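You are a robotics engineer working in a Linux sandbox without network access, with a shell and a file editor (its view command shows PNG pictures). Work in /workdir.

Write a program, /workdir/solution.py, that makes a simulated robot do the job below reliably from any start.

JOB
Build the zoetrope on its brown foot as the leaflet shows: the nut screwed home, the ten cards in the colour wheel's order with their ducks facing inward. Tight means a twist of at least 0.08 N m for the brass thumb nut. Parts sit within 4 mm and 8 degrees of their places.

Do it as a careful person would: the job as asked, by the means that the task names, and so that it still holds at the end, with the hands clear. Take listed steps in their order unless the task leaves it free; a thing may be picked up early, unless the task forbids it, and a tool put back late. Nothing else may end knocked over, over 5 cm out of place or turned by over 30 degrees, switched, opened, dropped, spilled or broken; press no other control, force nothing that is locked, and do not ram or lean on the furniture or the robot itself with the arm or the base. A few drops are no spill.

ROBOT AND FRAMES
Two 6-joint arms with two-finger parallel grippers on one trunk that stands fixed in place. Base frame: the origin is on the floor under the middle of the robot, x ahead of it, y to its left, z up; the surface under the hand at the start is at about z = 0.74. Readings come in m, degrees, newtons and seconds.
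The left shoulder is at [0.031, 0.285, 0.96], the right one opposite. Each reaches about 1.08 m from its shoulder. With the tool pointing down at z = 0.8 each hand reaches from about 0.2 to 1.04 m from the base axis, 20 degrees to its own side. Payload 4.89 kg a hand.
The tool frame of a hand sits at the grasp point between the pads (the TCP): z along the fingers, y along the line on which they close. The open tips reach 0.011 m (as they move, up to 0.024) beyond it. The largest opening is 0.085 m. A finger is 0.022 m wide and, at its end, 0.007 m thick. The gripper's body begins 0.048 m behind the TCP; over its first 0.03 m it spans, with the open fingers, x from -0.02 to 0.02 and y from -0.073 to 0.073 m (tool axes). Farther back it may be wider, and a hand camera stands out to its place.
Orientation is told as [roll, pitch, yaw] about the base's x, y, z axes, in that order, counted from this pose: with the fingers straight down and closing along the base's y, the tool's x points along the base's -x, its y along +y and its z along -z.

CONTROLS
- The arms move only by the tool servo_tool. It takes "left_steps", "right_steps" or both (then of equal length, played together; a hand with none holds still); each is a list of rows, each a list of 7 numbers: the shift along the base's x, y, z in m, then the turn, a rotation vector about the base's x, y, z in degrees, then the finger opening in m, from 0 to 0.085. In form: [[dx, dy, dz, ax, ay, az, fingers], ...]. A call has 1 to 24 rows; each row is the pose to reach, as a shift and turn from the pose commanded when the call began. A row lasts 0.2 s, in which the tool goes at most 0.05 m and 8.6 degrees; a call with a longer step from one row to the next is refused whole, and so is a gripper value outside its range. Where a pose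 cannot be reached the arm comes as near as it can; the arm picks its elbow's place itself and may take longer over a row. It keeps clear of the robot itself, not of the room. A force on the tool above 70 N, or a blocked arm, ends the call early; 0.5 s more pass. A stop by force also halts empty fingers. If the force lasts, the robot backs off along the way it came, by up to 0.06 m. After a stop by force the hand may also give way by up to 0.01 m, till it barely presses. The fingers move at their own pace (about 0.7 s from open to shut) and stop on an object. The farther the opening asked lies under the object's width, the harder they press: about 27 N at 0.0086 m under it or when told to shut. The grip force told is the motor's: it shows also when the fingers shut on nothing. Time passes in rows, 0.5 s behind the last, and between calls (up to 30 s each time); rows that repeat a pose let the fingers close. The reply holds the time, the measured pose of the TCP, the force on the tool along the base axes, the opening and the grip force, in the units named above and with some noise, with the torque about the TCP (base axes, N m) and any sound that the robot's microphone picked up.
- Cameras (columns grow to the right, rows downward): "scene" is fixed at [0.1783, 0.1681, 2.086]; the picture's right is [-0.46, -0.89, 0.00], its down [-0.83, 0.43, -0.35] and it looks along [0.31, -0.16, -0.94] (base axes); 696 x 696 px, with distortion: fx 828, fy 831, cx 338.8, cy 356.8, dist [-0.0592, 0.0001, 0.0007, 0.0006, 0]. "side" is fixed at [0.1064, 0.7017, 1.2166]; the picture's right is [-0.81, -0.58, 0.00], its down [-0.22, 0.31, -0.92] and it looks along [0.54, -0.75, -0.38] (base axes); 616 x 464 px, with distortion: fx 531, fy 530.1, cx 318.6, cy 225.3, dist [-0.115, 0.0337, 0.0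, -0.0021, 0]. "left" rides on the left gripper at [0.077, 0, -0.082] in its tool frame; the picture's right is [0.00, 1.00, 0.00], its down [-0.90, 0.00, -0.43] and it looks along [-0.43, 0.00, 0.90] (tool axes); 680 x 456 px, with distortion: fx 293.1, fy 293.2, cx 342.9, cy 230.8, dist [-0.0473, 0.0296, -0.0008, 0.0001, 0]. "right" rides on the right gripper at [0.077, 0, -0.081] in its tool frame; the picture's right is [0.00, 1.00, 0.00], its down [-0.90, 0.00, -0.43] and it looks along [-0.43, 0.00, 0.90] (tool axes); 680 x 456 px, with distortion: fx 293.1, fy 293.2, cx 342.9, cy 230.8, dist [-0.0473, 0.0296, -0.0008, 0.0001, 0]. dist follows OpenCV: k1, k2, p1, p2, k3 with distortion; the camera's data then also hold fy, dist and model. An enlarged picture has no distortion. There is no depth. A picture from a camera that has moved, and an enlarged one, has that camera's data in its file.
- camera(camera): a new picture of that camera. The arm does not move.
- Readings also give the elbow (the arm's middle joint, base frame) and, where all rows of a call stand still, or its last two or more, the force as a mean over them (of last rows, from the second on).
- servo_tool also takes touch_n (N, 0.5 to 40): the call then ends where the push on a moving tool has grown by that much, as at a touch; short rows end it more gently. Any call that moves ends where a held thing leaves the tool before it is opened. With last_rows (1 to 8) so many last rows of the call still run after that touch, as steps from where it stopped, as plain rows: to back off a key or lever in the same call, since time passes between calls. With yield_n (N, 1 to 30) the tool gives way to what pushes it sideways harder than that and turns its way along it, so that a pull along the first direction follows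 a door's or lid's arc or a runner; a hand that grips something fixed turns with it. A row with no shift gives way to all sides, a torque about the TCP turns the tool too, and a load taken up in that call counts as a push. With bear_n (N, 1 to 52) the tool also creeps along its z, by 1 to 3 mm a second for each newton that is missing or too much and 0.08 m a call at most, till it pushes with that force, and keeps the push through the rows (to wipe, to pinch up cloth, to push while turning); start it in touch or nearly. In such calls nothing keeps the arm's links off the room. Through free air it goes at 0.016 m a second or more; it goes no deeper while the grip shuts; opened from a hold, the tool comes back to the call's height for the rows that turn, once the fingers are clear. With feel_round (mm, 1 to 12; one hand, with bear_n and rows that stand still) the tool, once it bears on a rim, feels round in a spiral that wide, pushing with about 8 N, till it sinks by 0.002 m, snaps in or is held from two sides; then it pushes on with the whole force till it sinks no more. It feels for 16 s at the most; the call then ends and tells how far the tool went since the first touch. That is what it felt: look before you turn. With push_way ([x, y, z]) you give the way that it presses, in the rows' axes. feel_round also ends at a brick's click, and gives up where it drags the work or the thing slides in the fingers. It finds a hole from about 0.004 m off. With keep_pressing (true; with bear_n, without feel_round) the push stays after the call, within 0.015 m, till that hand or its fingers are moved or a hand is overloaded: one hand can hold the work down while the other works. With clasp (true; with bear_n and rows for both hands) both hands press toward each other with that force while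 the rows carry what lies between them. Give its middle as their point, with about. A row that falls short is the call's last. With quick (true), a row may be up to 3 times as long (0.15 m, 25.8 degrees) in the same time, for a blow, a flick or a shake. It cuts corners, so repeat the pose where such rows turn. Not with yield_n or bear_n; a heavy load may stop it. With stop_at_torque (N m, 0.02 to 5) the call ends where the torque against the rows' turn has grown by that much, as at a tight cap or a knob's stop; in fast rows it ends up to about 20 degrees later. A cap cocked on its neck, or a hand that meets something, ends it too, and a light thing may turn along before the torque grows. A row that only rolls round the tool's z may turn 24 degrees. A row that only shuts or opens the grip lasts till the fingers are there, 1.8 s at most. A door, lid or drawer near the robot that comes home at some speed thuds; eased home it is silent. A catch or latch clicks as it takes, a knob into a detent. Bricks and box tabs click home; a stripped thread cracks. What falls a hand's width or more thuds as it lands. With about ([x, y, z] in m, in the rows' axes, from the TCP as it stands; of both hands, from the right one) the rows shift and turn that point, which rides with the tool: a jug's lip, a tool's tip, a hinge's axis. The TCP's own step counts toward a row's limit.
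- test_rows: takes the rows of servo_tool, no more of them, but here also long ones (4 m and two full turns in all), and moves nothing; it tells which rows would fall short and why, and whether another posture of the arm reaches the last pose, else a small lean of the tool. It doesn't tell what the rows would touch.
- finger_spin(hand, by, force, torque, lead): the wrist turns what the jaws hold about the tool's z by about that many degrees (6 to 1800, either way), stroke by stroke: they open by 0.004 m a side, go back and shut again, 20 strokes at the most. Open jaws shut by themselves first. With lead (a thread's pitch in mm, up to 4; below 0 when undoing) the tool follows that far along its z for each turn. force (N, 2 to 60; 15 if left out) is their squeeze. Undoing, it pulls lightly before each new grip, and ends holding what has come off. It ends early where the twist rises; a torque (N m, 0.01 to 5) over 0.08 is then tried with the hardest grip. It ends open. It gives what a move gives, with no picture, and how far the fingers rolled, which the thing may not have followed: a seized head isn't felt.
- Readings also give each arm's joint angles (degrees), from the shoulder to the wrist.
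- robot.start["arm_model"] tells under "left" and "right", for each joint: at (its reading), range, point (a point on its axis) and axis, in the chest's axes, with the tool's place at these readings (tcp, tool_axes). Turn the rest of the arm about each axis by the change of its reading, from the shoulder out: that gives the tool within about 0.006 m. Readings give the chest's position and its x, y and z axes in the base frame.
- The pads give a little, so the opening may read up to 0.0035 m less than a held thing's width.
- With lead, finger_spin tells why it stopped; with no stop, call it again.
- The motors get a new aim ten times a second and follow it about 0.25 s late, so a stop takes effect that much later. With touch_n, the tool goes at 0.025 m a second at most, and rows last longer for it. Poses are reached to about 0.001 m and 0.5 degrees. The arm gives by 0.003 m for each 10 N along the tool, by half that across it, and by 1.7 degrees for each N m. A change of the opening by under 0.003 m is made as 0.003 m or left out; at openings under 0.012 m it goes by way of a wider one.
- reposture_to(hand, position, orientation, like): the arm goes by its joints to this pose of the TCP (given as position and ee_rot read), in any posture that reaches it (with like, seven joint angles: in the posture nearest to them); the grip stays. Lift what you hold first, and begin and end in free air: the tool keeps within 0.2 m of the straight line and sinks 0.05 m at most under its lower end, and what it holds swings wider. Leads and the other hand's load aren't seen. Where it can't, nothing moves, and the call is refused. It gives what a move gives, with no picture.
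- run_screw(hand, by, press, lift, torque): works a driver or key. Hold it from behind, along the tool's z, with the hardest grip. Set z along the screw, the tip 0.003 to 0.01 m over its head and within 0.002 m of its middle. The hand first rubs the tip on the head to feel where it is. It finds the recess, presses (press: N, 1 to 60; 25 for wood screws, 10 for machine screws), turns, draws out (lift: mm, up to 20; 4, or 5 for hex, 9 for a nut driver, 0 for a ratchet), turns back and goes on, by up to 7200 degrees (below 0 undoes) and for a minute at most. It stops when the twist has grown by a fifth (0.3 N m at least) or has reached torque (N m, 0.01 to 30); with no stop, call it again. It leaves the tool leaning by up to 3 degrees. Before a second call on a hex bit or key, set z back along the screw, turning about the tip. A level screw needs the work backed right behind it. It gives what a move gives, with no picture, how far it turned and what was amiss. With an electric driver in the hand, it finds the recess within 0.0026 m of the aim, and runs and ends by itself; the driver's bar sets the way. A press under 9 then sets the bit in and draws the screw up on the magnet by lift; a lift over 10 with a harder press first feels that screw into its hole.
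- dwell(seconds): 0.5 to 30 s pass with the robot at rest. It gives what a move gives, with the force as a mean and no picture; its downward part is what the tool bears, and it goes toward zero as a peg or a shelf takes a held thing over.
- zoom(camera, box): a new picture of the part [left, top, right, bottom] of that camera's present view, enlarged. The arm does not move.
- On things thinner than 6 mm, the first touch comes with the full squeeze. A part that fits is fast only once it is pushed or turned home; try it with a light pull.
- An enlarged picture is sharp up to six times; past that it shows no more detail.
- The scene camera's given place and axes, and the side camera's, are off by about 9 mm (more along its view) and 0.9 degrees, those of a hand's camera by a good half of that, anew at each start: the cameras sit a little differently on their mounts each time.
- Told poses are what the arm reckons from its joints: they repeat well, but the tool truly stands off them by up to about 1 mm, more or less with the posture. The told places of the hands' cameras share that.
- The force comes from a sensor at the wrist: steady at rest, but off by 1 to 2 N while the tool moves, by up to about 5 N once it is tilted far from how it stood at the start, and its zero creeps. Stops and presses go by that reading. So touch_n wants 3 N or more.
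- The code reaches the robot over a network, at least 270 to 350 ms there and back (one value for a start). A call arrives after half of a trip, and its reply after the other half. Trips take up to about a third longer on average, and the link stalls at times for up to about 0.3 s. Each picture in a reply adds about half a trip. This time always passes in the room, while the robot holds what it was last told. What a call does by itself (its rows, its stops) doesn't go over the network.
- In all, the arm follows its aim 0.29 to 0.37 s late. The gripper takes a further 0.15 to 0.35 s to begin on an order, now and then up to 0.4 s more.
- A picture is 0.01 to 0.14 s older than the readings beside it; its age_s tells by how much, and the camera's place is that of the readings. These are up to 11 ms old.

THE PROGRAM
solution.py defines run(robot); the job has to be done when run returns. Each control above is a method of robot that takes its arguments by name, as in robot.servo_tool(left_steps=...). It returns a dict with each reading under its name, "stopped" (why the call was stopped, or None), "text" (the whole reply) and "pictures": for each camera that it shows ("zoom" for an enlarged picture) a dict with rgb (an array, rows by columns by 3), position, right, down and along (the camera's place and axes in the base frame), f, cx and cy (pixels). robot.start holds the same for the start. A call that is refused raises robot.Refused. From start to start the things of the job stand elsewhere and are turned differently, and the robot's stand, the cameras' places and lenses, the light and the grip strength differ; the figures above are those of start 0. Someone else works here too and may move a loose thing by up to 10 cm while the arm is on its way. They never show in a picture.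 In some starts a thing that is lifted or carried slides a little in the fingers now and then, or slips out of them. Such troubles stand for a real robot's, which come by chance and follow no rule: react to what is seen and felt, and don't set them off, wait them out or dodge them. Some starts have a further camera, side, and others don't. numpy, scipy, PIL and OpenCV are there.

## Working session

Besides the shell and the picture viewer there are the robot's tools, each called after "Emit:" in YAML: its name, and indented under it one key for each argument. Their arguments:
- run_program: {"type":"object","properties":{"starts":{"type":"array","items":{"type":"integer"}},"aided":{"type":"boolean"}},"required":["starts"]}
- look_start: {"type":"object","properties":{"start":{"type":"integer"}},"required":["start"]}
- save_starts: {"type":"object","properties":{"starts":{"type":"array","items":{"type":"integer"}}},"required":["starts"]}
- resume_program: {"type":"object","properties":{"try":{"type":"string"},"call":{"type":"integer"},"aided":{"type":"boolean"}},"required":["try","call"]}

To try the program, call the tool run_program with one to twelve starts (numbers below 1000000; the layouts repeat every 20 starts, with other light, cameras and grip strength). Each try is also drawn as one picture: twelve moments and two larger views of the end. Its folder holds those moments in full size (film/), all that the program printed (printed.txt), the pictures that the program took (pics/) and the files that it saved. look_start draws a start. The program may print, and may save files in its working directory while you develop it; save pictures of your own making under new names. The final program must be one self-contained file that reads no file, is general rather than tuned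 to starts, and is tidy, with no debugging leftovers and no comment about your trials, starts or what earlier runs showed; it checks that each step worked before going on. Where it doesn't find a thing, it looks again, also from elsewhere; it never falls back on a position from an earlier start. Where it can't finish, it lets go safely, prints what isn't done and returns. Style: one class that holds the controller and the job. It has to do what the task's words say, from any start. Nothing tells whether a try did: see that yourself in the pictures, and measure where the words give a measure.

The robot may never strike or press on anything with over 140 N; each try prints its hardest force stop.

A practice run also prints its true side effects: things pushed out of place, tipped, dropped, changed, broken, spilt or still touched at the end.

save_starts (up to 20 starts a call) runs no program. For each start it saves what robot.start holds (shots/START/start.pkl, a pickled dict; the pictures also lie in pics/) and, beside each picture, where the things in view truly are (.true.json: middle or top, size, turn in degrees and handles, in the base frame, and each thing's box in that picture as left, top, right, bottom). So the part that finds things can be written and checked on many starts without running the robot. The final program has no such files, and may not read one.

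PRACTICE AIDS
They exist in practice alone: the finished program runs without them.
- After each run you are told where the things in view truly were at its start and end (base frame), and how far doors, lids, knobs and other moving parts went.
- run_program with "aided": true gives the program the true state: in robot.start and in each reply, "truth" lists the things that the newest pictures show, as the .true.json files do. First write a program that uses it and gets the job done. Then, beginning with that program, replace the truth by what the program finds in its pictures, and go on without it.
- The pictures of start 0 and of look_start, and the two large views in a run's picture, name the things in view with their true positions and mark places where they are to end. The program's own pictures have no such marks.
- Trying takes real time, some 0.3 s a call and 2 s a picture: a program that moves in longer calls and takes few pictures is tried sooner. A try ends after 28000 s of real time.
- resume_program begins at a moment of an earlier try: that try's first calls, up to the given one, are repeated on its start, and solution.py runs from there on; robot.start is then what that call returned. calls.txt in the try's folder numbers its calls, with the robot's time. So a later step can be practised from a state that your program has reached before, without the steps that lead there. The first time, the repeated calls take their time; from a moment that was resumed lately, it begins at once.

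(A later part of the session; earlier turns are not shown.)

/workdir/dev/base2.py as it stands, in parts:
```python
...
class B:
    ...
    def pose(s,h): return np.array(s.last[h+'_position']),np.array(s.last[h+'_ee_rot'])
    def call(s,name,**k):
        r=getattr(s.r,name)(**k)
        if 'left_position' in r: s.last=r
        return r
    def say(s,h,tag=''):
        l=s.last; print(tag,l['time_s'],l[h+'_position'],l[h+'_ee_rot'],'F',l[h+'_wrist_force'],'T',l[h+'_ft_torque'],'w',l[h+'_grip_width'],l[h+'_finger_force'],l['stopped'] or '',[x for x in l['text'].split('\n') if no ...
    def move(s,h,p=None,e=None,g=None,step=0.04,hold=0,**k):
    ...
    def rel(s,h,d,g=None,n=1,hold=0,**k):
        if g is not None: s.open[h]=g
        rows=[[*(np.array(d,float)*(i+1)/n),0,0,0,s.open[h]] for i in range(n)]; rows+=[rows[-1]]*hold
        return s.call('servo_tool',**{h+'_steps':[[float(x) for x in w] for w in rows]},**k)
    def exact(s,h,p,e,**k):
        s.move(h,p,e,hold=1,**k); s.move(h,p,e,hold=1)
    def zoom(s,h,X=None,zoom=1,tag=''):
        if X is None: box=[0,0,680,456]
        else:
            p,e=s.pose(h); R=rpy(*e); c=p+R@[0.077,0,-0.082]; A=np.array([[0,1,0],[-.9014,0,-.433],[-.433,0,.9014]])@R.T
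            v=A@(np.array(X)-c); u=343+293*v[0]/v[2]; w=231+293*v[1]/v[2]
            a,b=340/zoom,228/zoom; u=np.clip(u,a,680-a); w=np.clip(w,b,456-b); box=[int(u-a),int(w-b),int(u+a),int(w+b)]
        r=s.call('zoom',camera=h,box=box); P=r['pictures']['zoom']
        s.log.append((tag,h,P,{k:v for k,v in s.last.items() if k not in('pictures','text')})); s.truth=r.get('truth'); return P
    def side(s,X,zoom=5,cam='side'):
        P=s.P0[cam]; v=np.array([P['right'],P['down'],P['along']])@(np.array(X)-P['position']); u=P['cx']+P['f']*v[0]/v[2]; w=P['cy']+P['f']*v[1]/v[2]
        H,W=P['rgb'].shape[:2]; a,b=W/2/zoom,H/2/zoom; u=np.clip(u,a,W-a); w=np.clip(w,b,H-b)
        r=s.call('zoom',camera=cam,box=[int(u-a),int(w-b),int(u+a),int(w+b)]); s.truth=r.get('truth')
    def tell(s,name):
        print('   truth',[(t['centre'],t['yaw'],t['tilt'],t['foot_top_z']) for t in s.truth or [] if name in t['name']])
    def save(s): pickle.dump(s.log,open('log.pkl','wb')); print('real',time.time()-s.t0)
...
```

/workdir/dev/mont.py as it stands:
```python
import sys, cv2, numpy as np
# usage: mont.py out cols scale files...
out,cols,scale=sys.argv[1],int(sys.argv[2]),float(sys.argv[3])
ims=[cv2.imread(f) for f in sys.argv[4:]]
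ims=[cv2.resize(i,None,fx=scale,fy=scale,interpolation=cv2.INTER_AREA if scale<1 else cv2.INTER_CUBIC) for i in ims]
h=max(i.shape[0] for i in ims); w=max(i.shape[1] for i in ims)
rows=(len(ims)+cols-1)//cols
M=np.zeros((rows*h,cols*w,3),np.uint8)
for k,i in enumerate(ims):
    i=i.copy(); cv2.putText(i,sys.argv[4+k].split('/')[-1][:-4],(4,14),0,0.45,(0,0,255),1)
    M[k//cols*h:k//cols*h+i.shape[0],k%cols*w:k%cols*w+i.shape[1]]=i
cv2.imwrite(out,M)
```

View /workdir/dev/m.jpg

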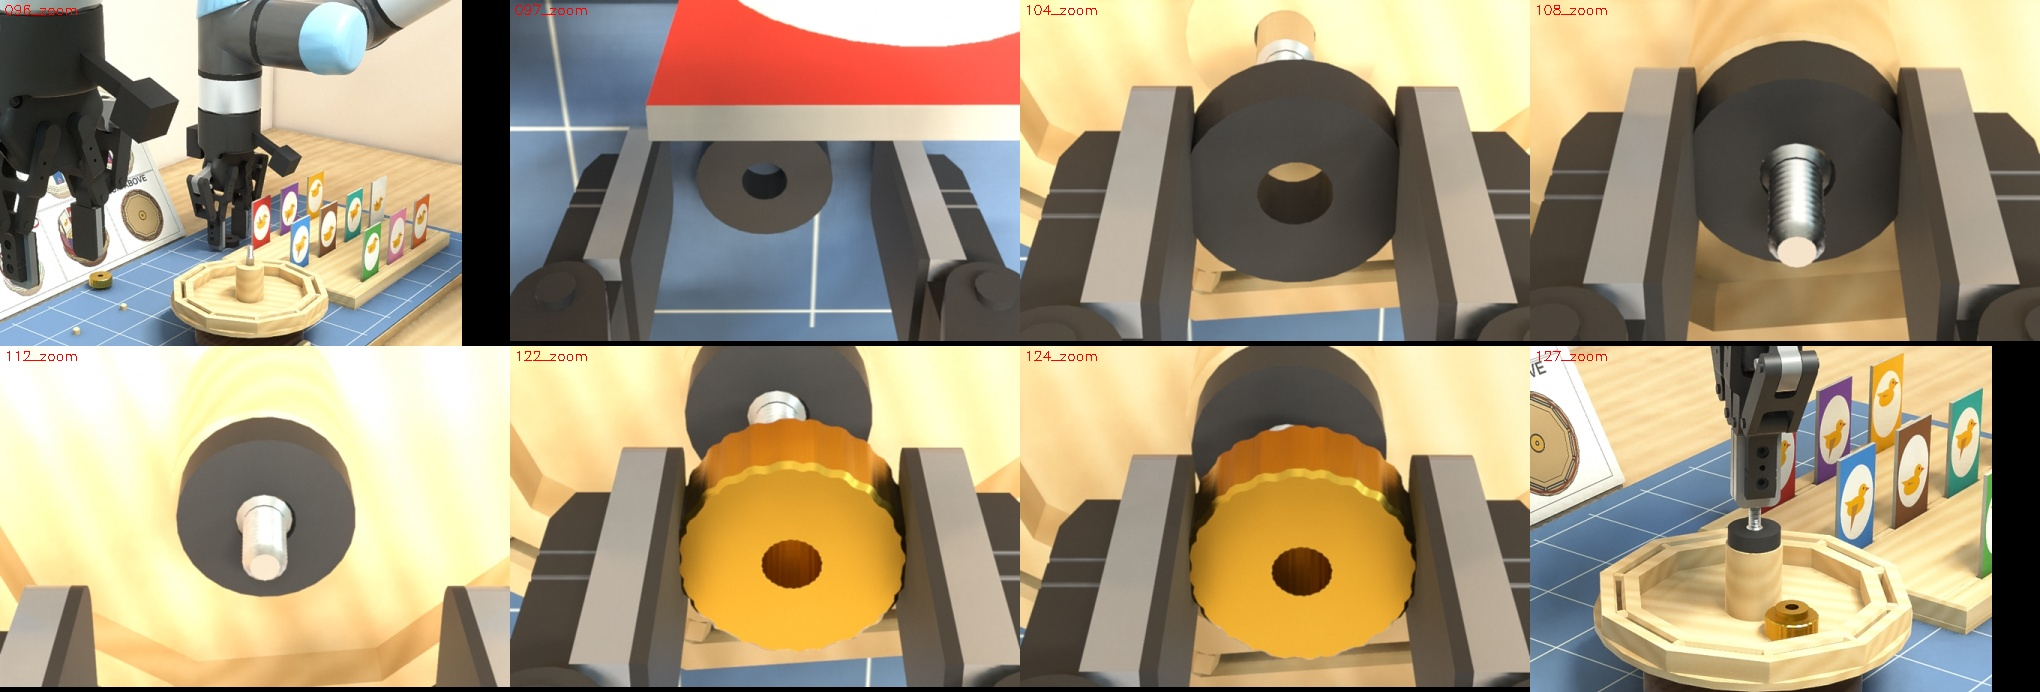

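```bash
cd /workdir; tail -42 runs/006_start0/calls.txt | head -28; cat > solution.py <<'E'
import sys
sys.path.insert(0,'/workdir/dev')
from base2 import *
def run(robot):
    b=B.__new__(B); b.r=robot; b.log=[]; b.t0=time.time(); b.open={'left':0.05,'right':0.0}; h='right'; b.call('dwell',seconds=0.5); b.say(h)
    b.exact(h,[0.6210,-0.0150,0.892],[0,0,120]); b.zoom(h,[0.62,-0.015,0.868],5); b.tell('nut')
    b.rel(h,[0,0,-0.02],n=12,touch_n=4); b.say(h,'in'); b.zoom(h,[0.62,-0.015,0.86],5); b.tell('nut')
    b.rel(h,[0,0,0],n=2,bear_n=6,feel_round=2); b.say(h,'feel'); b.zoom(h,[0.62,-0.015,0.86],5); b.tell('nut')
    rows=[[0,0,0,0,0,-20.*(i+1),0] for i in range(12)]
    b.call('servo_tool',right_steps=rows,bear_n=5,stop_at_torque=0.2); b.say(h,'turn'); b.zoom(h,[0.62,-0.015,0.86],5); b.tell('nut'); b.tell('foot')
    b.rel(h,[0,0,0.003],n=6,touch_n=4); b.say(h,'pull'); b.zoom(h,[0.62,-0.015,0.86],5); b.tell('nut'); b.tell('foot')
    for k in range(4):
        r=b.call('finger_spin',hand=h,by=1800,force=15,torque=0.12,lead=1.0); b.say(h,'spin'); b.side([0.62,-0.015,0.85],5); b.tell('nut'); b.tell('disc'); b.tell('foot')
        if 'twist' in r['text'] or 'tight' in r['text'] or 'nothing' in r['text']: break
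    b.move(h,[0.62,-0.015,0.92],g=0.04); b.zoom(h); b.zoom(h,[0.62,-0.015,0.86],5); b.tell('nut'); b.tell('disc')
    b.save()
E
```

```text
69 106.5 s servo_tool
70 107.7 s servo_tool
71 108.0 s zoom
72 111.1 s servo_tool
73 113.3 s servo_tool
74 115.0 s servo_tool
75 116.4 s servo_tool
76 116.7 s zoom
77 117.2 s zoom
78 119.7 s servo_tool
79 121.3 s servo_tool
80 123.8 s servo_tool
81 125.2 s servo_tool
82 125.5 s zoom
83 128.4 s servo_tool
84 132.1 s servo_tool
85 132.4 s zoom
86 134.0 s servo_tool
87 135.9 s servo_tool
88 137.1 s servo_tool
89 137.4 s zoom
90 139.8 s servo_tool
91 141.5 s servo_tool
92 142.9 s servo_tool
93 145.0 s servo_tool
94 146.6 s servo_tool
95 149.0 s servo_tool
96 150.3 s servo_tool
```

Emit:
resume_program:
  try: "runs/006_start0"
  call: 96
  aided: true

```text
start 0: the program ran to its end; ended at 330 s after 21 calls; force stops 0; side effects: none; picture: runs/007_start0/film.png
truly, at the start (base frame, m): bearing bead middle [0.73, -0.04, 0.763], turned -109.0 degrees; drum disc middle [0.524, 0.173, 0.776], turned 31.0 degrees; picture card middle [0.73, -0.19, 0.796], turned -90.0 degrees; picture card middle [0.58, -0.31, 0.796], turned -90.0 degrees; picture card middle [0.73, -0.31, 0.796], turned -90.0 degrees; picture card middle [0.58, -0.19, 0.796], turned -90.0 degrees; picture card middle [0.655, -0.28, 0.796], turned -90.0 degrees; picture card middle [0.655, -0.16, 0.796], turned -90.0 degrees; picture card middle [0.73, -0.25, 0.796], turned -90.0 degrees; picture card middle [0.58, -0.25, 0.796], turned -90.0 degrees; picture card middle [0.655, -0.22, 0.796], turned -90.0 degrees; picture card middle [0.655, -0.34, 0.796], turned -90.0 degrees; drum band middle [0.791, 0.331, 0.768], turned -8.0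 degrees; thick washer middle [0.786, -0.201, 0.76], turned -75.0 degrees; brass thumb nut middle [0.824, -0.012, 0.763], turned -144.0 degrees; zoetrope foot middle [0.62, -0.015, 0.807], turned -90.0 degrees
truly, at the end (base frame, m): drum disc middle [0.62, -0.016, 0.816], turned 16.0 degrees; picture card middle [0.73, -0.19, 0.796], turned -90.0 degrees; picture card middle [0.58, -0.31, 0.796], turned -90.0 degrees; picture card middle [0.73, -0.31, 0.796], turned -90.0 degrees; picture card middle [0.58, -0.19, 0.796], turned -90.0 degrees; picture card middle [0.655, -0.28, 0.796], turned -90.0 degrees; picture card middle [0.655, -0.16, 0.796], turned -90.0 degrees; picture card middle [0.73, -0.25, 0.796], turned -90.0 degrees; picture card middle [0.58, -0.25, 0.796], turned -90.0 degrees; picture card middle [0.655, -0.22, 0.796], turned -90.0 degrees; picture card middle [0.655, -0.34, 0.796], turned -90.0 degrees; drum band middle [0.791, 0.331, 0.768], turned -8.0 degrees; thick washer middle [0.62, -0.016, 0.84], turned -76.0 degrees; brass thumb nut middle [0.62, -0.016, 0.852], turned -24.0 degrees; zoetrope foot middle [0.62, -0.016, 0.807], turned -99.0 degrees; zoetrope board middle [0.68, -0.015, 0.756], turned -90.0 degrees
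 as far along as the tool got ["stopped in row 10 (right hand): the force on the tool changed by as much as was asked; the commanded pose now lies on the row's line, as far along as the tool got"]
   truth [([0.62, -0.015, 0.858], -23.0, 0, [0.851, 0.865])]
feel 167.2 [0.6191, -0.0169, 0.88] [-0.7, -0.1, 119.6] F [1.8, 2.1, -1.3] T [-0.15, 0.14, -0.02] w 0.0257 26.8 stopped in row 2 (right hand): it sank and bears again, or is held from two sides; the commanded pose is now the measured one ['the right tool went since the first touch: [-0.0013, -0.0015, 0.0005]', 'stopped in row 2 (right hand): it sank and bears again, or is held from two sides; the commanded pose is now the measured one']
   truth [([0.619, -0.016, 0.859], -22.0, 1, [0.852, 0.866])]
turn 171.1 [0.6208, -0.0163, 0.8779] [-0.5, 0.2, -120.2] F [3.7, 1.9, 4.2] T [-0.08, -0.12, 0.03] w 0.0252 26.9  []
   truth [([0.62, -0.016, 0.858], 103.0, 0, [0.851, 0.865])]
   truth [([0.62, -0.016, 0.807], -90.0, 0, [0.756, 0.857])]
pull 173.8 [0.62, -0.0164, 0.878] [-0.6, 0.2, -120.3] F [2.9, 2.8, -1.7] T [-0.02, -0.19, 0.01] w 0.0252 26.6  []
   truth [([0.619, -0.016, 0.858], 103.0, 0, [0.851, 0.865])]
   truth [([0.619, -0.016, 0.807], -90.0, 0, [0.756, 0.858])]
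spin 237.9 [0.6203, -0.016, 0.8757] [-0.1, 0.5, -130.1] F [-0.3, 0.6, -0.3] T [-0.08, -0.03, 0.0] w 0.0384 0.0  ['fingers rolled: 910.0', 'strokes: 6']
   truth [([0.619, -0.016, 0.855], -85.0, 0, [0.848, 0.862])]
   truth [([0.619, -0.016, 0.816], 23.0, 0, [0.796, 0.836])]
   truth [([0.619, -0.016, 0.807], -90.0, 0, [0.756, 0.857])]
spin 301.6 [0.6196, -0.0166, 0.873] [0.5, 0.1, -129.8] F [0.2, 1.0, -0.2] T [-0.14, 0.04, -0.01] w 0.0384 0.1  ['fingers rolled: 900.0', 'strokes: 6']
   truth [([0.619, -0.015, 0.853], 96.0, 0, [0.846, 0.86])]
   truth [([0.619, -0.016, 0.816], 23.0, 0, [0.796, 0.836])]
   truth [([0.619, -0.015, 0.807], -90.0, 0, [0.756, 0.857])]
spin 327.4 [0.6199, -0.0166, 0.8727] [0.2, -0.7, -9.8] F [0.0, 0.3, -0.2] T [-0.03, 0.03, -0.02] w 0.0384 0.0 the twist at the wrist rose to the torque asked for ['fingers rolled: 103.0', 'strokes: 3', 'stopped: the twist at the wrist rose to the torque asked for']
   truth [([0.62, -0.016, 0.852], -24.0, 0, [0.845, 0.859])]
   truth [([0.62, -0.016, 0.816], 16.0, 0, [0.796, 0.836])]
   truth [([0.62, -0.016, 0.807], -99.0, 0, [0.756, 0.857])]
   truth [([0.62, -0.016, 0.852], -24.0, 0, [0.845, 0.859])]
   truth [([0.62, -0.016, 0.816], 16.0, 0, [0.796, 0.836])]
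real 191.81693243980408
```

```bash
cd /workdir; cut -c1-150,330-700 runs/007_start0/printed.txt | head -12; python3 dev/mont.py dev/m.jpg 4 0.75 $(ls runs/007_start0/pics/*zoom.png | head -12)
```

```text
 151.7 [0.6204, -0.0135, 0.8917] [0.2, -0.1, 0.2] F [0.5, 0.6, -0.2] T [-0.08, 0.07, -0.01] w 0.0257 26.5  []
   truth [([0.62, -0.015, 0.872], -23.0, 1, [0.864, 0.879])]
in 160.5 [0.6203, -0.0152, 0.8792] [0.0, 0.1, 120.1] F [-0.6, 0.2, 0.3] T [-0.04, -0.02, 0.0] w 0.0257 27.1 stopped in row 10 (right hand): the force anged by as much as was asked; the commanded pose now lies on the row's line, as far along as the tool got"]
   truth [([0.62, -0.015, 0.858], -23.0, 0, [0.851, 0.865])]
feel 167.2 [0.6191, -0.0169, 0.88] [-0.7, -0.1, 119.6] F [1.8, 2.1, -1.3] T [-0.15, 0.14, -0.02] w 0.0257 26.8 stopped in row 2 (right hand): it sank (right hand): it sank and bears again, or is held from two sides; the commanded pose is now the measured one']
   truth [([0.619, -0.016, 0.859], -22.0, 1, [0.852, 0.866])]
turn 171.1 [0.6208, -0.0163, 0.8779] [-0.5, 0.2, -120.2] F [3.7, 1.9, 4.2] T [-0.08, -0.12, 0.03] w 0.0252 26.9  []
   truth [([0.62, -0.016, 0.858], 103.0, 0, [0.851, 0.865])]
   truth [([0.62, -0.016, 0.807], -90.0, 0, [0.756, 0.857])]
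pull 173.8 [0.62, -0.0164, 0.878] [-0.6, 0.2, -120.3] F [2.9, 2.8, -1.7] T [-0.02, -0.19, 0.01] w 0.0252 26.6  []
   truth [([0.619, -0.016, 0.858], 103.0, 0, [0.851, 0.865])]
   truth [([0.619, -0.016, 0.807], -90.0, 0, [0.756, 0.858])]
```

View /workdir/dev/m.jpg

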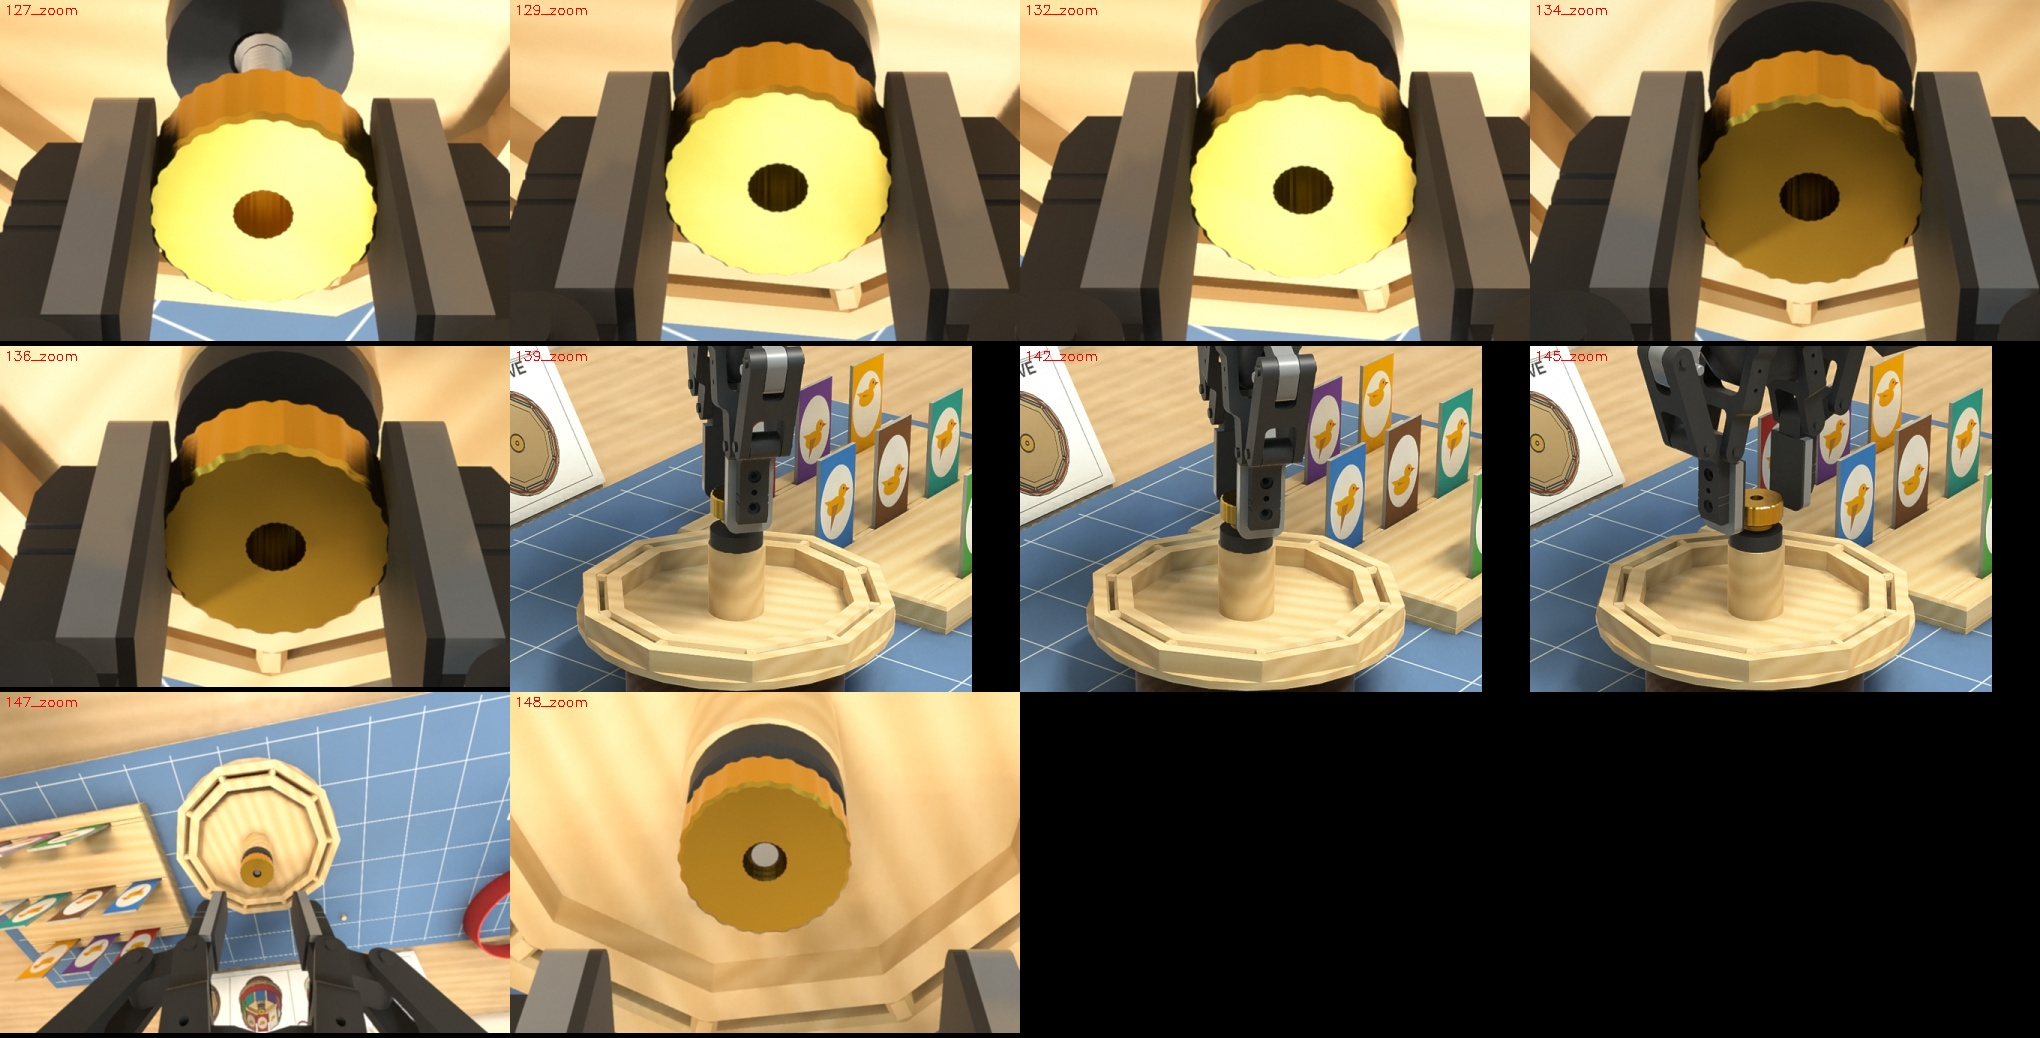

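```bash
cd /workdir; stat -c '%y %n' runs/004_start*/pics/000_left.png runs/004_start*/log.pkl runs/004_start*/solution.py runs/004_start*/film.png; tail -4 runs/007_start0/calls.txt; cat > solution.py <<'E'
import sys
sys.path.insert(0,'/workdir/dev')
from base2 import *
def run(robot):
    b=B(robot); h='right'
    C=np.array([0.6198,-0.0155,0]); yaw=16
    rack=[(0.73,-0.19),(0.58,-0.31),(0.73,-0.31),(0.58,-0.19),(0.655,-0.28),(0.655,-0.16),(0.73,-0.25),(0.58,-0.25),(0.655,-0.22),(0.655,-0.34)]
    b.move(h,[0.62,-0.1,0.96],[0,0,0],g=0.012)
    b.move('left',[0.62,0.15,0.97],[0,0,-90])
    for k,(x,y) in enumerate(rack):
        b.zoom(h,tag='disc'); d=[t for t in b.truth if 'disc' in t['name']]
        if d: yaw=d[0]['yaw']
        th=(yaw+18+90+18)%36-18-90
        b.move(h,[x,y,0.95],[0,0,90]); b.exact(h,[x+0.0005,y+0.0005,0.862],[0,0,90],g=0.014)
        if k==0: b.zoom(h); b.zoom(h,[x,y,0.83],4)
        b.move(h,[x+0.0005,y+0.0005,0.838]); b.rel(h,[0,0,0],g=0,hold=2); b.say(h,'grip')
        b.rel(h,[0,0,0.02],n=3); b.move(h,[x,y,0.925]);
        P=C+0.0654*np.array([np.cos(np.radians(th)),np.sin(np.radians(th)),0])
        b.move(h,P+[0.0005,0.0005,0.925],[0,0,90+th]); b.exact(h,P+[0.0005,0.0005,0.897],[0,0,90+th]); b.say(h,'hover %d %.0f'%(k,th))
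        if k in(0,9): b.zoom(h); b.zoom(h,P+[0,0,0.85],3); b.zoom('left'); b.zoom('left',P+[0,0,0.85],3)
        b.rel(h,[0,0,-0.022],n=10,touch_n=3); b.say(h,'in')
        if k<9:
            p,e=b.pose(h); rows=[]
            for i in range(1,9):
                a=4.5*i; q=Rot.from_euler('z',a,degrees=True).apply(p-C-[0.0005,0.0005,0])+C+[0.0005,0.0005,0]-p; rows.append([float(q[0]),float(q[1]),0.0005,0,0,a,0.])
            b.call('servo_tool',right_steps=rows); b.say(h,'turned')
        b.rel(h,[0,0,0],g=0.012,hold=2); b.rel(h,[0,0,0.03],n=2); b.move(h,[0.62,-0.1,0.96],[0,0,0])
        b.side([0.62,-0.015,0.84],3.5); print([(t['centre'],t['yaw'],t['tilt']) for t in b.truth if ('card' in t['name'] and t['centre'][2]>0.8) or 'disc' in t['name'] or 'foot' in t['name']])
    b.save()
E
```

```text
1970-01-01 00:00:00.000000000 +0000 runs/004_start0/pics/000_left.png
1970-01-01 00:00:00.000000000 +0000 runs/004_start12/pics/000_left.png
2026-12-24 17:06:53.923898998 +0000 runs/004_start0/log.pkl
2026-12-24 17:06:50.815898849 +0000 runs/004_start12/log.pkl
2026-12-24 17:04:52.189953352 +0000 runs/004_start0/solution.py
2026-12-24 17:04:53.066903908 +0000 runs/004_start12/solution.py
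1970-01-01 00:00:00.000000000 +0000 runs/004_start0/film.png
1970-01-01 00:00:00.000000000 +0000 runs/004_start12/film.png
114 327.7 s zoom
115 329.2 s servo_tool
116 329.5 s zoom
117 330.0 s zoom
```

```bash
cd /workdir; ls; ls dev runs; cat solution.py; cat dev/base2.py
```

```text
dev
pics
runs
shots
solution.py
start0
dev:
C.pkl
D.pkl
__pycache__
base.py
base2.py
m.jpg
m2.jpg
mont.py
scene_0.jpg
scene_12.jpg
scene_18.jpg
scene_6.jpg
sheet.py
side_0.jpg
side_12.jpg
side_18.jpg
side_6.jpg
t1.py
t10.py
t2.py
t3.py
t4.py
t5.py
t6.py
t7.py
t8.py
t9.py
vis.py

runs:
002_start0
003_start0
004_start0
004_start12
005_start0
006_start0
007_start0
import sys
sys.path.insert(0,'/workdir/dev')
from base2 import *
def run(robot):
    b=B(robot); h='right'
    C=np.array([0.6198,-0.0155,0]); yaw=16
    rack=[(0.73,-0.19),(0.58,-0.31),(0.73,-0.31),(0.58,-0.19),(0.655,-0.28),(0.655,-0.16),(0.73,-0.25),(0.58,-0.25),(0.655,-0.22),(0.655,-0.34)]
    b.move(h,[0.62,-0.1,0.96],[0,0,0],g=0.012)
    b.move('left',[0.62,0.15,0.97],[0,0,-90])
    for k,(x,y) in enumerate(rack):
        b.zoom(h,tag='disc'); d=[t for t in b.truth if 'disc' in t['name']]
        if d: yaw=d[0]['yaw']
        th=(yaw+18+90+18)%36-18-90
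        b.move(h,[x,y,0.95],[0,0,90]); b.exact(h,[x+0.0005,y+0.0005,0.862],[0,0,90],g=0.014)
        if k==0: b.zoom(h); b.zoom(h,[x,y,0.83],4)
        b.move(h,[x+0.0005,y+0.0005,0.838]); b.rel(h,[0,0,0],g=0,hold=2); b.say(h,'grip')
        b.rel(h,[0,0,0.02],n=3); b.move(h,[x,y,0.925]);
        P=C+0.0654*np.array([np.cos(np.radians(th)),np.sin(np.radians(th)),0])
        b.move(h,P+[0.0005,0.0005,0.925],[0,0,90+th]); b.exact(h,P+[0.0005,0.0005,0.897],[0,0,90+th]); b.say(h,'hover %d %.0f'%(k,th))
        if k in(0,9): b.zoom(h); b.zoom(h,P+[0,0,0.85],3); b.zoom('left'); b.zoom('left',P+[0,0,0.85],3)
        b.rel(h,[0,0,-0.022],n=10,touch_n=3); b.say(h,'in')
        if k<9:
            p,e=b.pose(h); rows=[]
            for i in range(1,9):
                a=4.5*i; q=Rot.from_euler('z',a,degrees=True).apply(p-C-[0.0005,0.0005,0])+C+[0.0005,0.0005,0]-p; rows.append([float(q[0]),float(q[1]),0.0005,0,0,a,0.])
            b.call('servo_tool',right_steps=rows); b.say(h,'turned')
        b.rel(h,[0,0,0],g=0.012,hold=2); b.rel(h,[0,0,0.03],n=2); b.move(h,[0.62,-0.1,0.96],[0,0,0])
        b.side([0.62,-0.015,0.84],3.5); print([(t['centre'],t['yaw'],t['tilt']) for t in b.truth if ('card' in t['name'] and t['centre'][2]>0.8) or 'disc' in t['name'] or 'foot' in t['name']])
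    b.save()
import numpy as np, pickle, time
from scipy.spatial.transform import Rotation as Rot
np.set_printoptions(precision=4,suppress=True,linewidth=170)
R0=np.diag([-1.,1,-1])
def rpy(r,p,y): return Rot.from_euler('xyz',[r,p,y],degrees=True).as_matrix()@R0
class B:
    def __init__(s,robot):
        s.r=robot; s.last=robot.start; s.log=[]; s.t0=time.time()
        s.open={h:min(0.085,s.last[h+'_grip_width']) for h in('left','right')}
    def pose(s,h): return np.array(s.last[h+'_position']),np.array(s.last[h+'_ee_rot'])
    def call(s,name,**k):
        r=getattr(s.r,name)(**k)
        if 'left_position' in r: s.last=r
        return r
    def say(s,h,tag=''):
        l=s.last; print(tag,l['time_s'],l[h+'_position'],l[h+'_ee_rot'],'F',l[h+'_wrist_force'],'T',l[h+'_ft_torque'],'w',l[h+'_grip_width'],l[h+'_finger_force'],l['stopped'] or '',[x for x in l['text'].split('\n') if not x.startswith(('left','right','chest','time_s','truth'))])
    def move(s,h,p=None,e=None,g=None,step=0.04,hold=0,**k):
        p0,e0=s.pose(h); Ra=rpy(*e0)
        p=p0 if p is None else np.array(p,float); e=e0 if e is None else np.array(e,float)
        if g is not None: s.open[h]=g
        n=int(max(1,np.ceil(np.linalg.norm(p-p0)/step),np.ceil(np.linalg.norm(e-e0)/8.2)))
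        W=[(p0+(p-p0)*i/n,rpy(*(e0+(e-e0)*i/n))) for i in range(n+1)]; W+=[W[-1]]*hold
        while len(W)>1:
            rows=[[*(q-W[0][0]),*Rot.from_matrix(R@W[0][1].T).as_rotvec(degrees=True),s.open[h]] for q,R in W[1:21]]; W=W[20:]
            r=s.call('servo_tool',**{h+'_steps':[[float(x) for x in w] for w in rows]},**k)
            if r['stopped']: break
        return r
    def rel(s,h,d,g=None,n=1,hold=0,**k):
        if g is not None: s.open[h]=g
        rows=[[*(np.array(d,float)*(i+1)/n),0,0,0,s.open[h]] for i in range(n)]; rows+=[rows[-1]]*hold
        return s.call('servo_tool',**{h+'_steps':[[float(x) for x in w] for w in rows]},**k)
    def exact(s,h,p,e,**k):
        s.move(h,p,e,hold=1,**k); s.move(h,p,e,hold=1)
    def zoom(s,h,X=None,zoom=1,tag=''):
        if X is None: box=[0,0,680,456]
        else:
            p,e=s.pose(h); R=rpy(*e); c=p+R@[0.077,0,-0.082]; A=np.array([[0,1,0],[-.9014,0,-.433],[-.433,0,.9014]])@R.T
            v=A@(np.array(X)-c); u=343+293*v[0]/v[2]; w=231+293*v[1]/v[2]
            a,b=340/zoom,228/zoom; u=np.clip(u,a,680-a); w=np.clip(w,b,456-b); box=[int(u-a),int(w-b),int(u+a),int(w+b)]
        r=s.call('zoom',camera=h,box=box); P=r['pictures']['zoom']
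        s.log.append((tag,h,P,{k:v for k,v in s.last.items() if k not in('pictures','text')})); s.truth=r.get('truth'); return P
    def side(s,X,zoom=5,cam='side'):
        P=s.P0[cam]; v=np.array([P['right'],P['down'],P['along']])@(np.array(X)-P['position']); u=P['cx']+P['f']*v[0]/v[2]; w=P['cy']+P['f']*v[1]/v[2]
        H,W=P['rgb'].shape[:2]; a,b=W/2/zoom,H/2/zoom; u=np.clip(u,a,W-a); w=np.clip(w,b,H-b)
        r=s.call('zoom',camera=cam,box=[int(u-a),int(w-b),int(u+a),int(w+b)]); s.truth=r.get('truth')
    def tell(s,name):
        print('   truth',[(t['centre'],t['yaw'],t['tilt'],t['foot_top_z']) for t in s.truth or [] if name in t['name']])
    def save(s): pickle.dump(s.log,open('log.pkl','wb')); print('real',time.time()-s.t0)
B.P0=pickle.load(open('/workdir/shots/0/start.pkl','rb'))['pictures']
```

```bash
cd /workdir; cat dev/vis.py; cat dev/mont.py; cat shots/0/pics/*scene*.true.json | head -c 5000
```

```text
import numpy as np, cv2
from scipy.spatial.transform import Rotation as Rot
from scipy.optimize import least_squares
from scipy.ndimage import map_coordinates
np.set_printoptions(precision=4,suppress=True,linewidth=170)
class Cam:
    def __init__(s,P,off=0.0):
        s.rgb=P['rgb']; s.c=np.array(P['position'],float)
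        A=np.array([P['right'],P['down'],P['along']]).T; U,_,V=np.linalg.svd(A); s.R=U@V
        s.f=np.array([P['f'],P.get('fy',P['f'])]); s.pp=np.array([P['cx'],P['cy']])+off; s.dist=P.get('dist')
        s.c0,s.R0=s.c.copy(),s.R.copy()
    def proj(s,X,c=None,R=None):
        c=s.c if c is None else c; R=s.R if R is None else R
        v=(np.asarray(X)-c)@R; z=np.maximum(v[...,2],1e-4); x=v[...,0]/z; y=v[...,1]/z
        if s.dist is not None:
            k1,k2,p1,p2,k3=s.dist; r=x*x+y*y; g=1+r*(k1+r*(k2+r*k3))
            x,y=x*g+2*p1*x*y+p2*(r+2*x*x),y*g+p1*(r+2*y*y)+2*p2*x*y
        return np.stack([x,y],-1)*s.f+s.pp
    def ray(s,uv):
        uv=np.asarray(uv,float).reshape(-1,2); n=(uv-s.pp)/s.f
        if s.dist is not None:
            n=cv2.undistortPointsIter(n.reshape(-1,1,2),np.eye(3),np.array(s.dist),None,None,(3,30,1e-9)).reshape(-1,2)
        return np.c_[n,np.ones(len(n))]@s.R.T
    def onz(s,uv,z):
        d=s.ray(uv); return s.c+d*((z-s.c[2])/d[:,2])[:,None]
    def samp(s,uv):
        uv=np.asarray(uv,np.float32); sh=uv.shape[:-1]
        u=uv.reshape(-1,2)
        return np.stack([map_coordinates(s.rgb[...,k].astype(np.float32),[u[:,1],u[:,0]],order=1,cval=np.nan) for k in range(3)],-1).reshape(*sh,3)
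    def ortho(s,cx,cy,z,hx,hy,res):
        xs=cx+hx-np.arange(int(2*hx/res)+1)*res; ys=cy+hy-np.arange(int(2*hy/res)+1)*res
        X=np.stack([*np.meshgrid(xs,ys,indexing='ij'),np.full((len(xs),len(ys)),z)],-1)
        uv=s.proj(X).astype(np.float32)
        return cv2.remap(s.rgb,uv[...,0],uv[...,1],cv2.INTER_LINEAR)
def save(n,im): cv2.imwrite(n,im[...,::-1])

def grid_samples(step=0.004):
    P=[];T=[]
    for x in np.arange(-3,4)*0.05:
        for y in np.arange(-0.38,0.38,step):
            if abs((y+0.025)/0.05-round((y+0.025)/0.05))*0.05>0.003: P.append([x,y,0]);T.append([0,1,0])
    for y in (np.arange(16)-7.5)*0.05:
        for x in np.arange(-0.15,0.15,step):
            if abs(x/0.05-round(x/0.05))*0.05>0.003: P.append([x,y,0]);T.append([1,0,0])
    return np.array(P)*[0.328/0.33,0.798/0.8,1],np.array(T,float)
def ridges(cam,X,T,reach):
    uv=cam.proj(X); t=cam.proj(X+T*1e-3)-uv; t/=np.linalg.norm(t,axis=1,keepdims=True)+1e-12; n=np.c_[-t[:,1],t[:,0]]
    H,W=cam.rgb.shape[:2]; v=(X-cam.c)@cam.R
    ok=(v[:,2]>0.03)&(np.abs(v[:,0])<1.3*v[:,2])&(np.abs(v[:,1])<1.0*v[:,2])&(uv[:,0]>3)&(uv[:,0]<W-4)&(uv[:,1]>3)&(uv[:,1]<H-4)
    X,uv,n,t,z=X[ok],uv[ok],n[ok],t[ok],v[ok,2]
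    w=np.maximum(3.0,cam.f[0]/z*0.0016)   # flank distance
    s=np.linspace(-1,1,41)[None]*(np.maximum(reach*cam.f[0]/z,1.5))[:,None]
    def prof(s): return np.mean([cam.samp(uv[:,None]+s[...,None]*n[:,None]+k*t[:,None]) for k in(-1.5,0,1.5)],0)
    m,a,b=prof(s),prof(s-w[:,None]),prof(s+w[:,None])
    blue=lambda q:(q[...,2]>q[...,0]*1.15+5)
    sc=np.where(blue(a)&blue(b)&(np.abs(a-b).max(-1)<25),m[...,0]-np.maximum(a[...,0],b[...,0]),0); sc=np.nan_to_num(sc)
    k=sc.argmax(1); i=np.arange(len(k)); s0=s[i,k]; good=(sc[i,k]>12)
    for _ in range(2):
        s=s0[:,None]+np.linspace(-1,1,21)[None]*w[:,None]; p=prof(s)[...,0]; p=p-np.maximum(p[:,:1],p[:,-1:]); p=np.clip(p-0.15*np.nanmax(p,1,keepdims=True),0,None)
        s0=(p*s).sum(1)/(p.sum(1)+1e-9)
    good&=np.isfinite(s0)
    return X[good],(uv+s0[:,None]*n)[good],n[good]
def fit_pose(cam,X,T,reaches=(0.018,0.006,0.002,0.002)):
    for reach in reaches:
        Xs,q,n=ridges(cam,X,T,reach)
        if len(Xs)<20: return None
        c,R=cam.c.copy(),cam.R.copy()
        def res(p): return np.r_[((cam.proj(Xs,c+p[:3],Rot.from_rotvec(p[3:]).as_matrix()@R)-q)*n).sum(1),p[:3]/0.02,p[3:]/0.05]
        r=least_squares(res,np.zeros(6),loss='cauchy',f_scale=max(0.3,reach*200),x_scale=0.001)
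        cam.c=c+r.x[:3]; cam.R=Rot.from_rotvec(r.x[3:]).as_matrix()@R
    e=r.fun[:-6]; C=np.linalg.inv(r.jac.T@r.jac)*np.median(np.abs(e)*1.48)**2
    return len(e),np.median(np.abs(e))*1.48,np.sqrt(np.diag(C))[:3]*1000
import sys, cv2, numpy as np
# usage: mont.py out cols scale files...
out,cols,scale=sys.argv[1],int(sys.argv[2]),float(sys.argv[3])
ims=[cv2.imread(f) for f in sys.argv[4:]]
ims=[cv2.resize(i,None,fx=scale,fy=scale,interpolation=cv2.INTER_AREA if scale<1 else cv2.INTER_CUBIC) for i in ims]
h=max(i.shape[0] for i in ims); w=max(i.shape[1] for i in ims)
rows=(len(ims)+cols-1)//cols
M=np.zeros((rows*h,cols*w,3),np.uint8)
for k,i in enumerate(ims):
    i=i.copy(); cv2.putText(i,sys.argv[4+k].split('/')[-1][:-4],(4,14),0,0.45,(0,0,255),1)
    M[k//cols*h:k//cols*h+i.shape[0],k%cols*w:k%cols*w+i.shape[1]]=i
cv2.imwrite(out,M)
{"time_s": 0.0, "things": [{"name": "bearing bead", "centre": [0.73, -0.04, 0.763], "size": [0.022, 0.022, 0.014], "yaw": -109.0, "tilt": 0, "foot_top_z": [0.756, 0.77], "box": [296, 299, 309, 313]}, {"name": "drum disc", "centre": [0.524, 0.173, 0.776], "size": [0.158, 0.158, 0.04], "yaw": 31.0, "tilt": 0, "foot_top_z": [0.756, 0.796], "box": [214, 418, 291, 514]}, {"name": "picture card", "centre": [0.73, -0.19, 0.796], "size": [0.036, 0.002, 0.072], "yaw": -90.0, "tilt": 0, "foot_top_z": [0.76, 0.832], "box": [369, 247, 389, 273]}, {"name": "picture card", "centre": [0.58, -0.31, 0.796], "size": [0.036, 0.002, 0.072], "yaw": -90.0, "tilt": 0, "foot_top_z": [0.76, 0.832], "box": [471, 289, 496, 314]}, {"name": "picture card", "centre": [0.73, -0.31, 0.796], "size": [0.036, 0.002, 0.072], "yaw": -90.0, "tilt": 0, "foot_top_z": [0.76, 0.832], "box": [428, 218, 450, 245]}, {"name": "picture card", "centre": [0.58, -0.19, 0.796], "size": [0.036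, 0.002, 0.072], "yaw": -90.0, "tilt": 0, "foot_top_z": [0.76, 0.832], "box": [410, 319, 433, 343]}, {"name": "picture card", "centre": [0.655, -0.28, 0.796], "size": [0.036, 0.002, 0.072], "yaw": -90.0, "tilt": 0, "foot_top_z": [0.76, 0.832], "box": [434, 260, 457, 286]}, {"name": "picture card", "centre": [0.655, -0.16, 0.796], "size": [0.036, 0.002, 0.072], "yaw": -90.0, "tilt": 0, "foot_top_z": [0.76, 0.832], "box": [374, 290, 395, 316]}, {"name": "picture card", "centre": [0.73, -0.25, 0.796], "size": [0.036, 0.002, 0.072], "yaw": -90.0, "tilt": 0, "foot_top_z": [0.76, 0.832], "box": [399, 232, 420, 259]}, {"name": "picture card", "centre": [0.58, -0.25, 0.796], "size": [0.036, 0.002, 0.072], "yaw": -90.0, "tilt": 0, "foot_top_z": [0.76, 0.832], "box": [441, 304, 465, 329]}, {"name": "picture card", "centre": [0.655, -0.22, 0.796], "size": [0.036, 0.002, 0.072], "yaw": -90.0, "tilt": 0, "foot_top_z": [0.76, 0.832], "box": [404, 275, 426, 300]}, {"name": "picture card", "centre": [0.655, -0.34, 0.796], "size": [0.036, 0.002, 0.072], "yaw": -90.0, "tilt": 0, "foot_top_z": [0.76, 0.832], "box": [464, 245, 488, 271]}, {"name": "drum band", "centre": [0.791, 0.331, 0.768], "size": [0.15, 0.15, 0.024], "yaw": -8.0, "tilt": 0, "foot_top_z": [0.756, 0.78], "box": [46, 326, 137, 413]}, {"name": "thick washer", "centre": [0.786, -0.201, 0.76], "size": [0.026, 0.026, 0.008], "yaw": -75.0, "tilt": 0, "foot_top_z": [0.756, 0.764], "box": [361, 236, 376, 251]}, {"name": "brass thumb nut", "centre": [0.824, -0.012, 0.763], "size": [0.026, 0.026, 0.014], "yaw": -144.0, "tilt": 0, "foot_top_z": [0.756, 0.77], "box": [257, 262, 273, 277]}, {"name": "zoetrope foot", "centre": [0.62, -0.015, 0.807], "size": [0.11, 0.11, 0.101], "yaw": -90.0, "tilt": 0, "foot_top_z": [0.756, 0.857], "box":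 [286, 334, 351, 397]}]}
```

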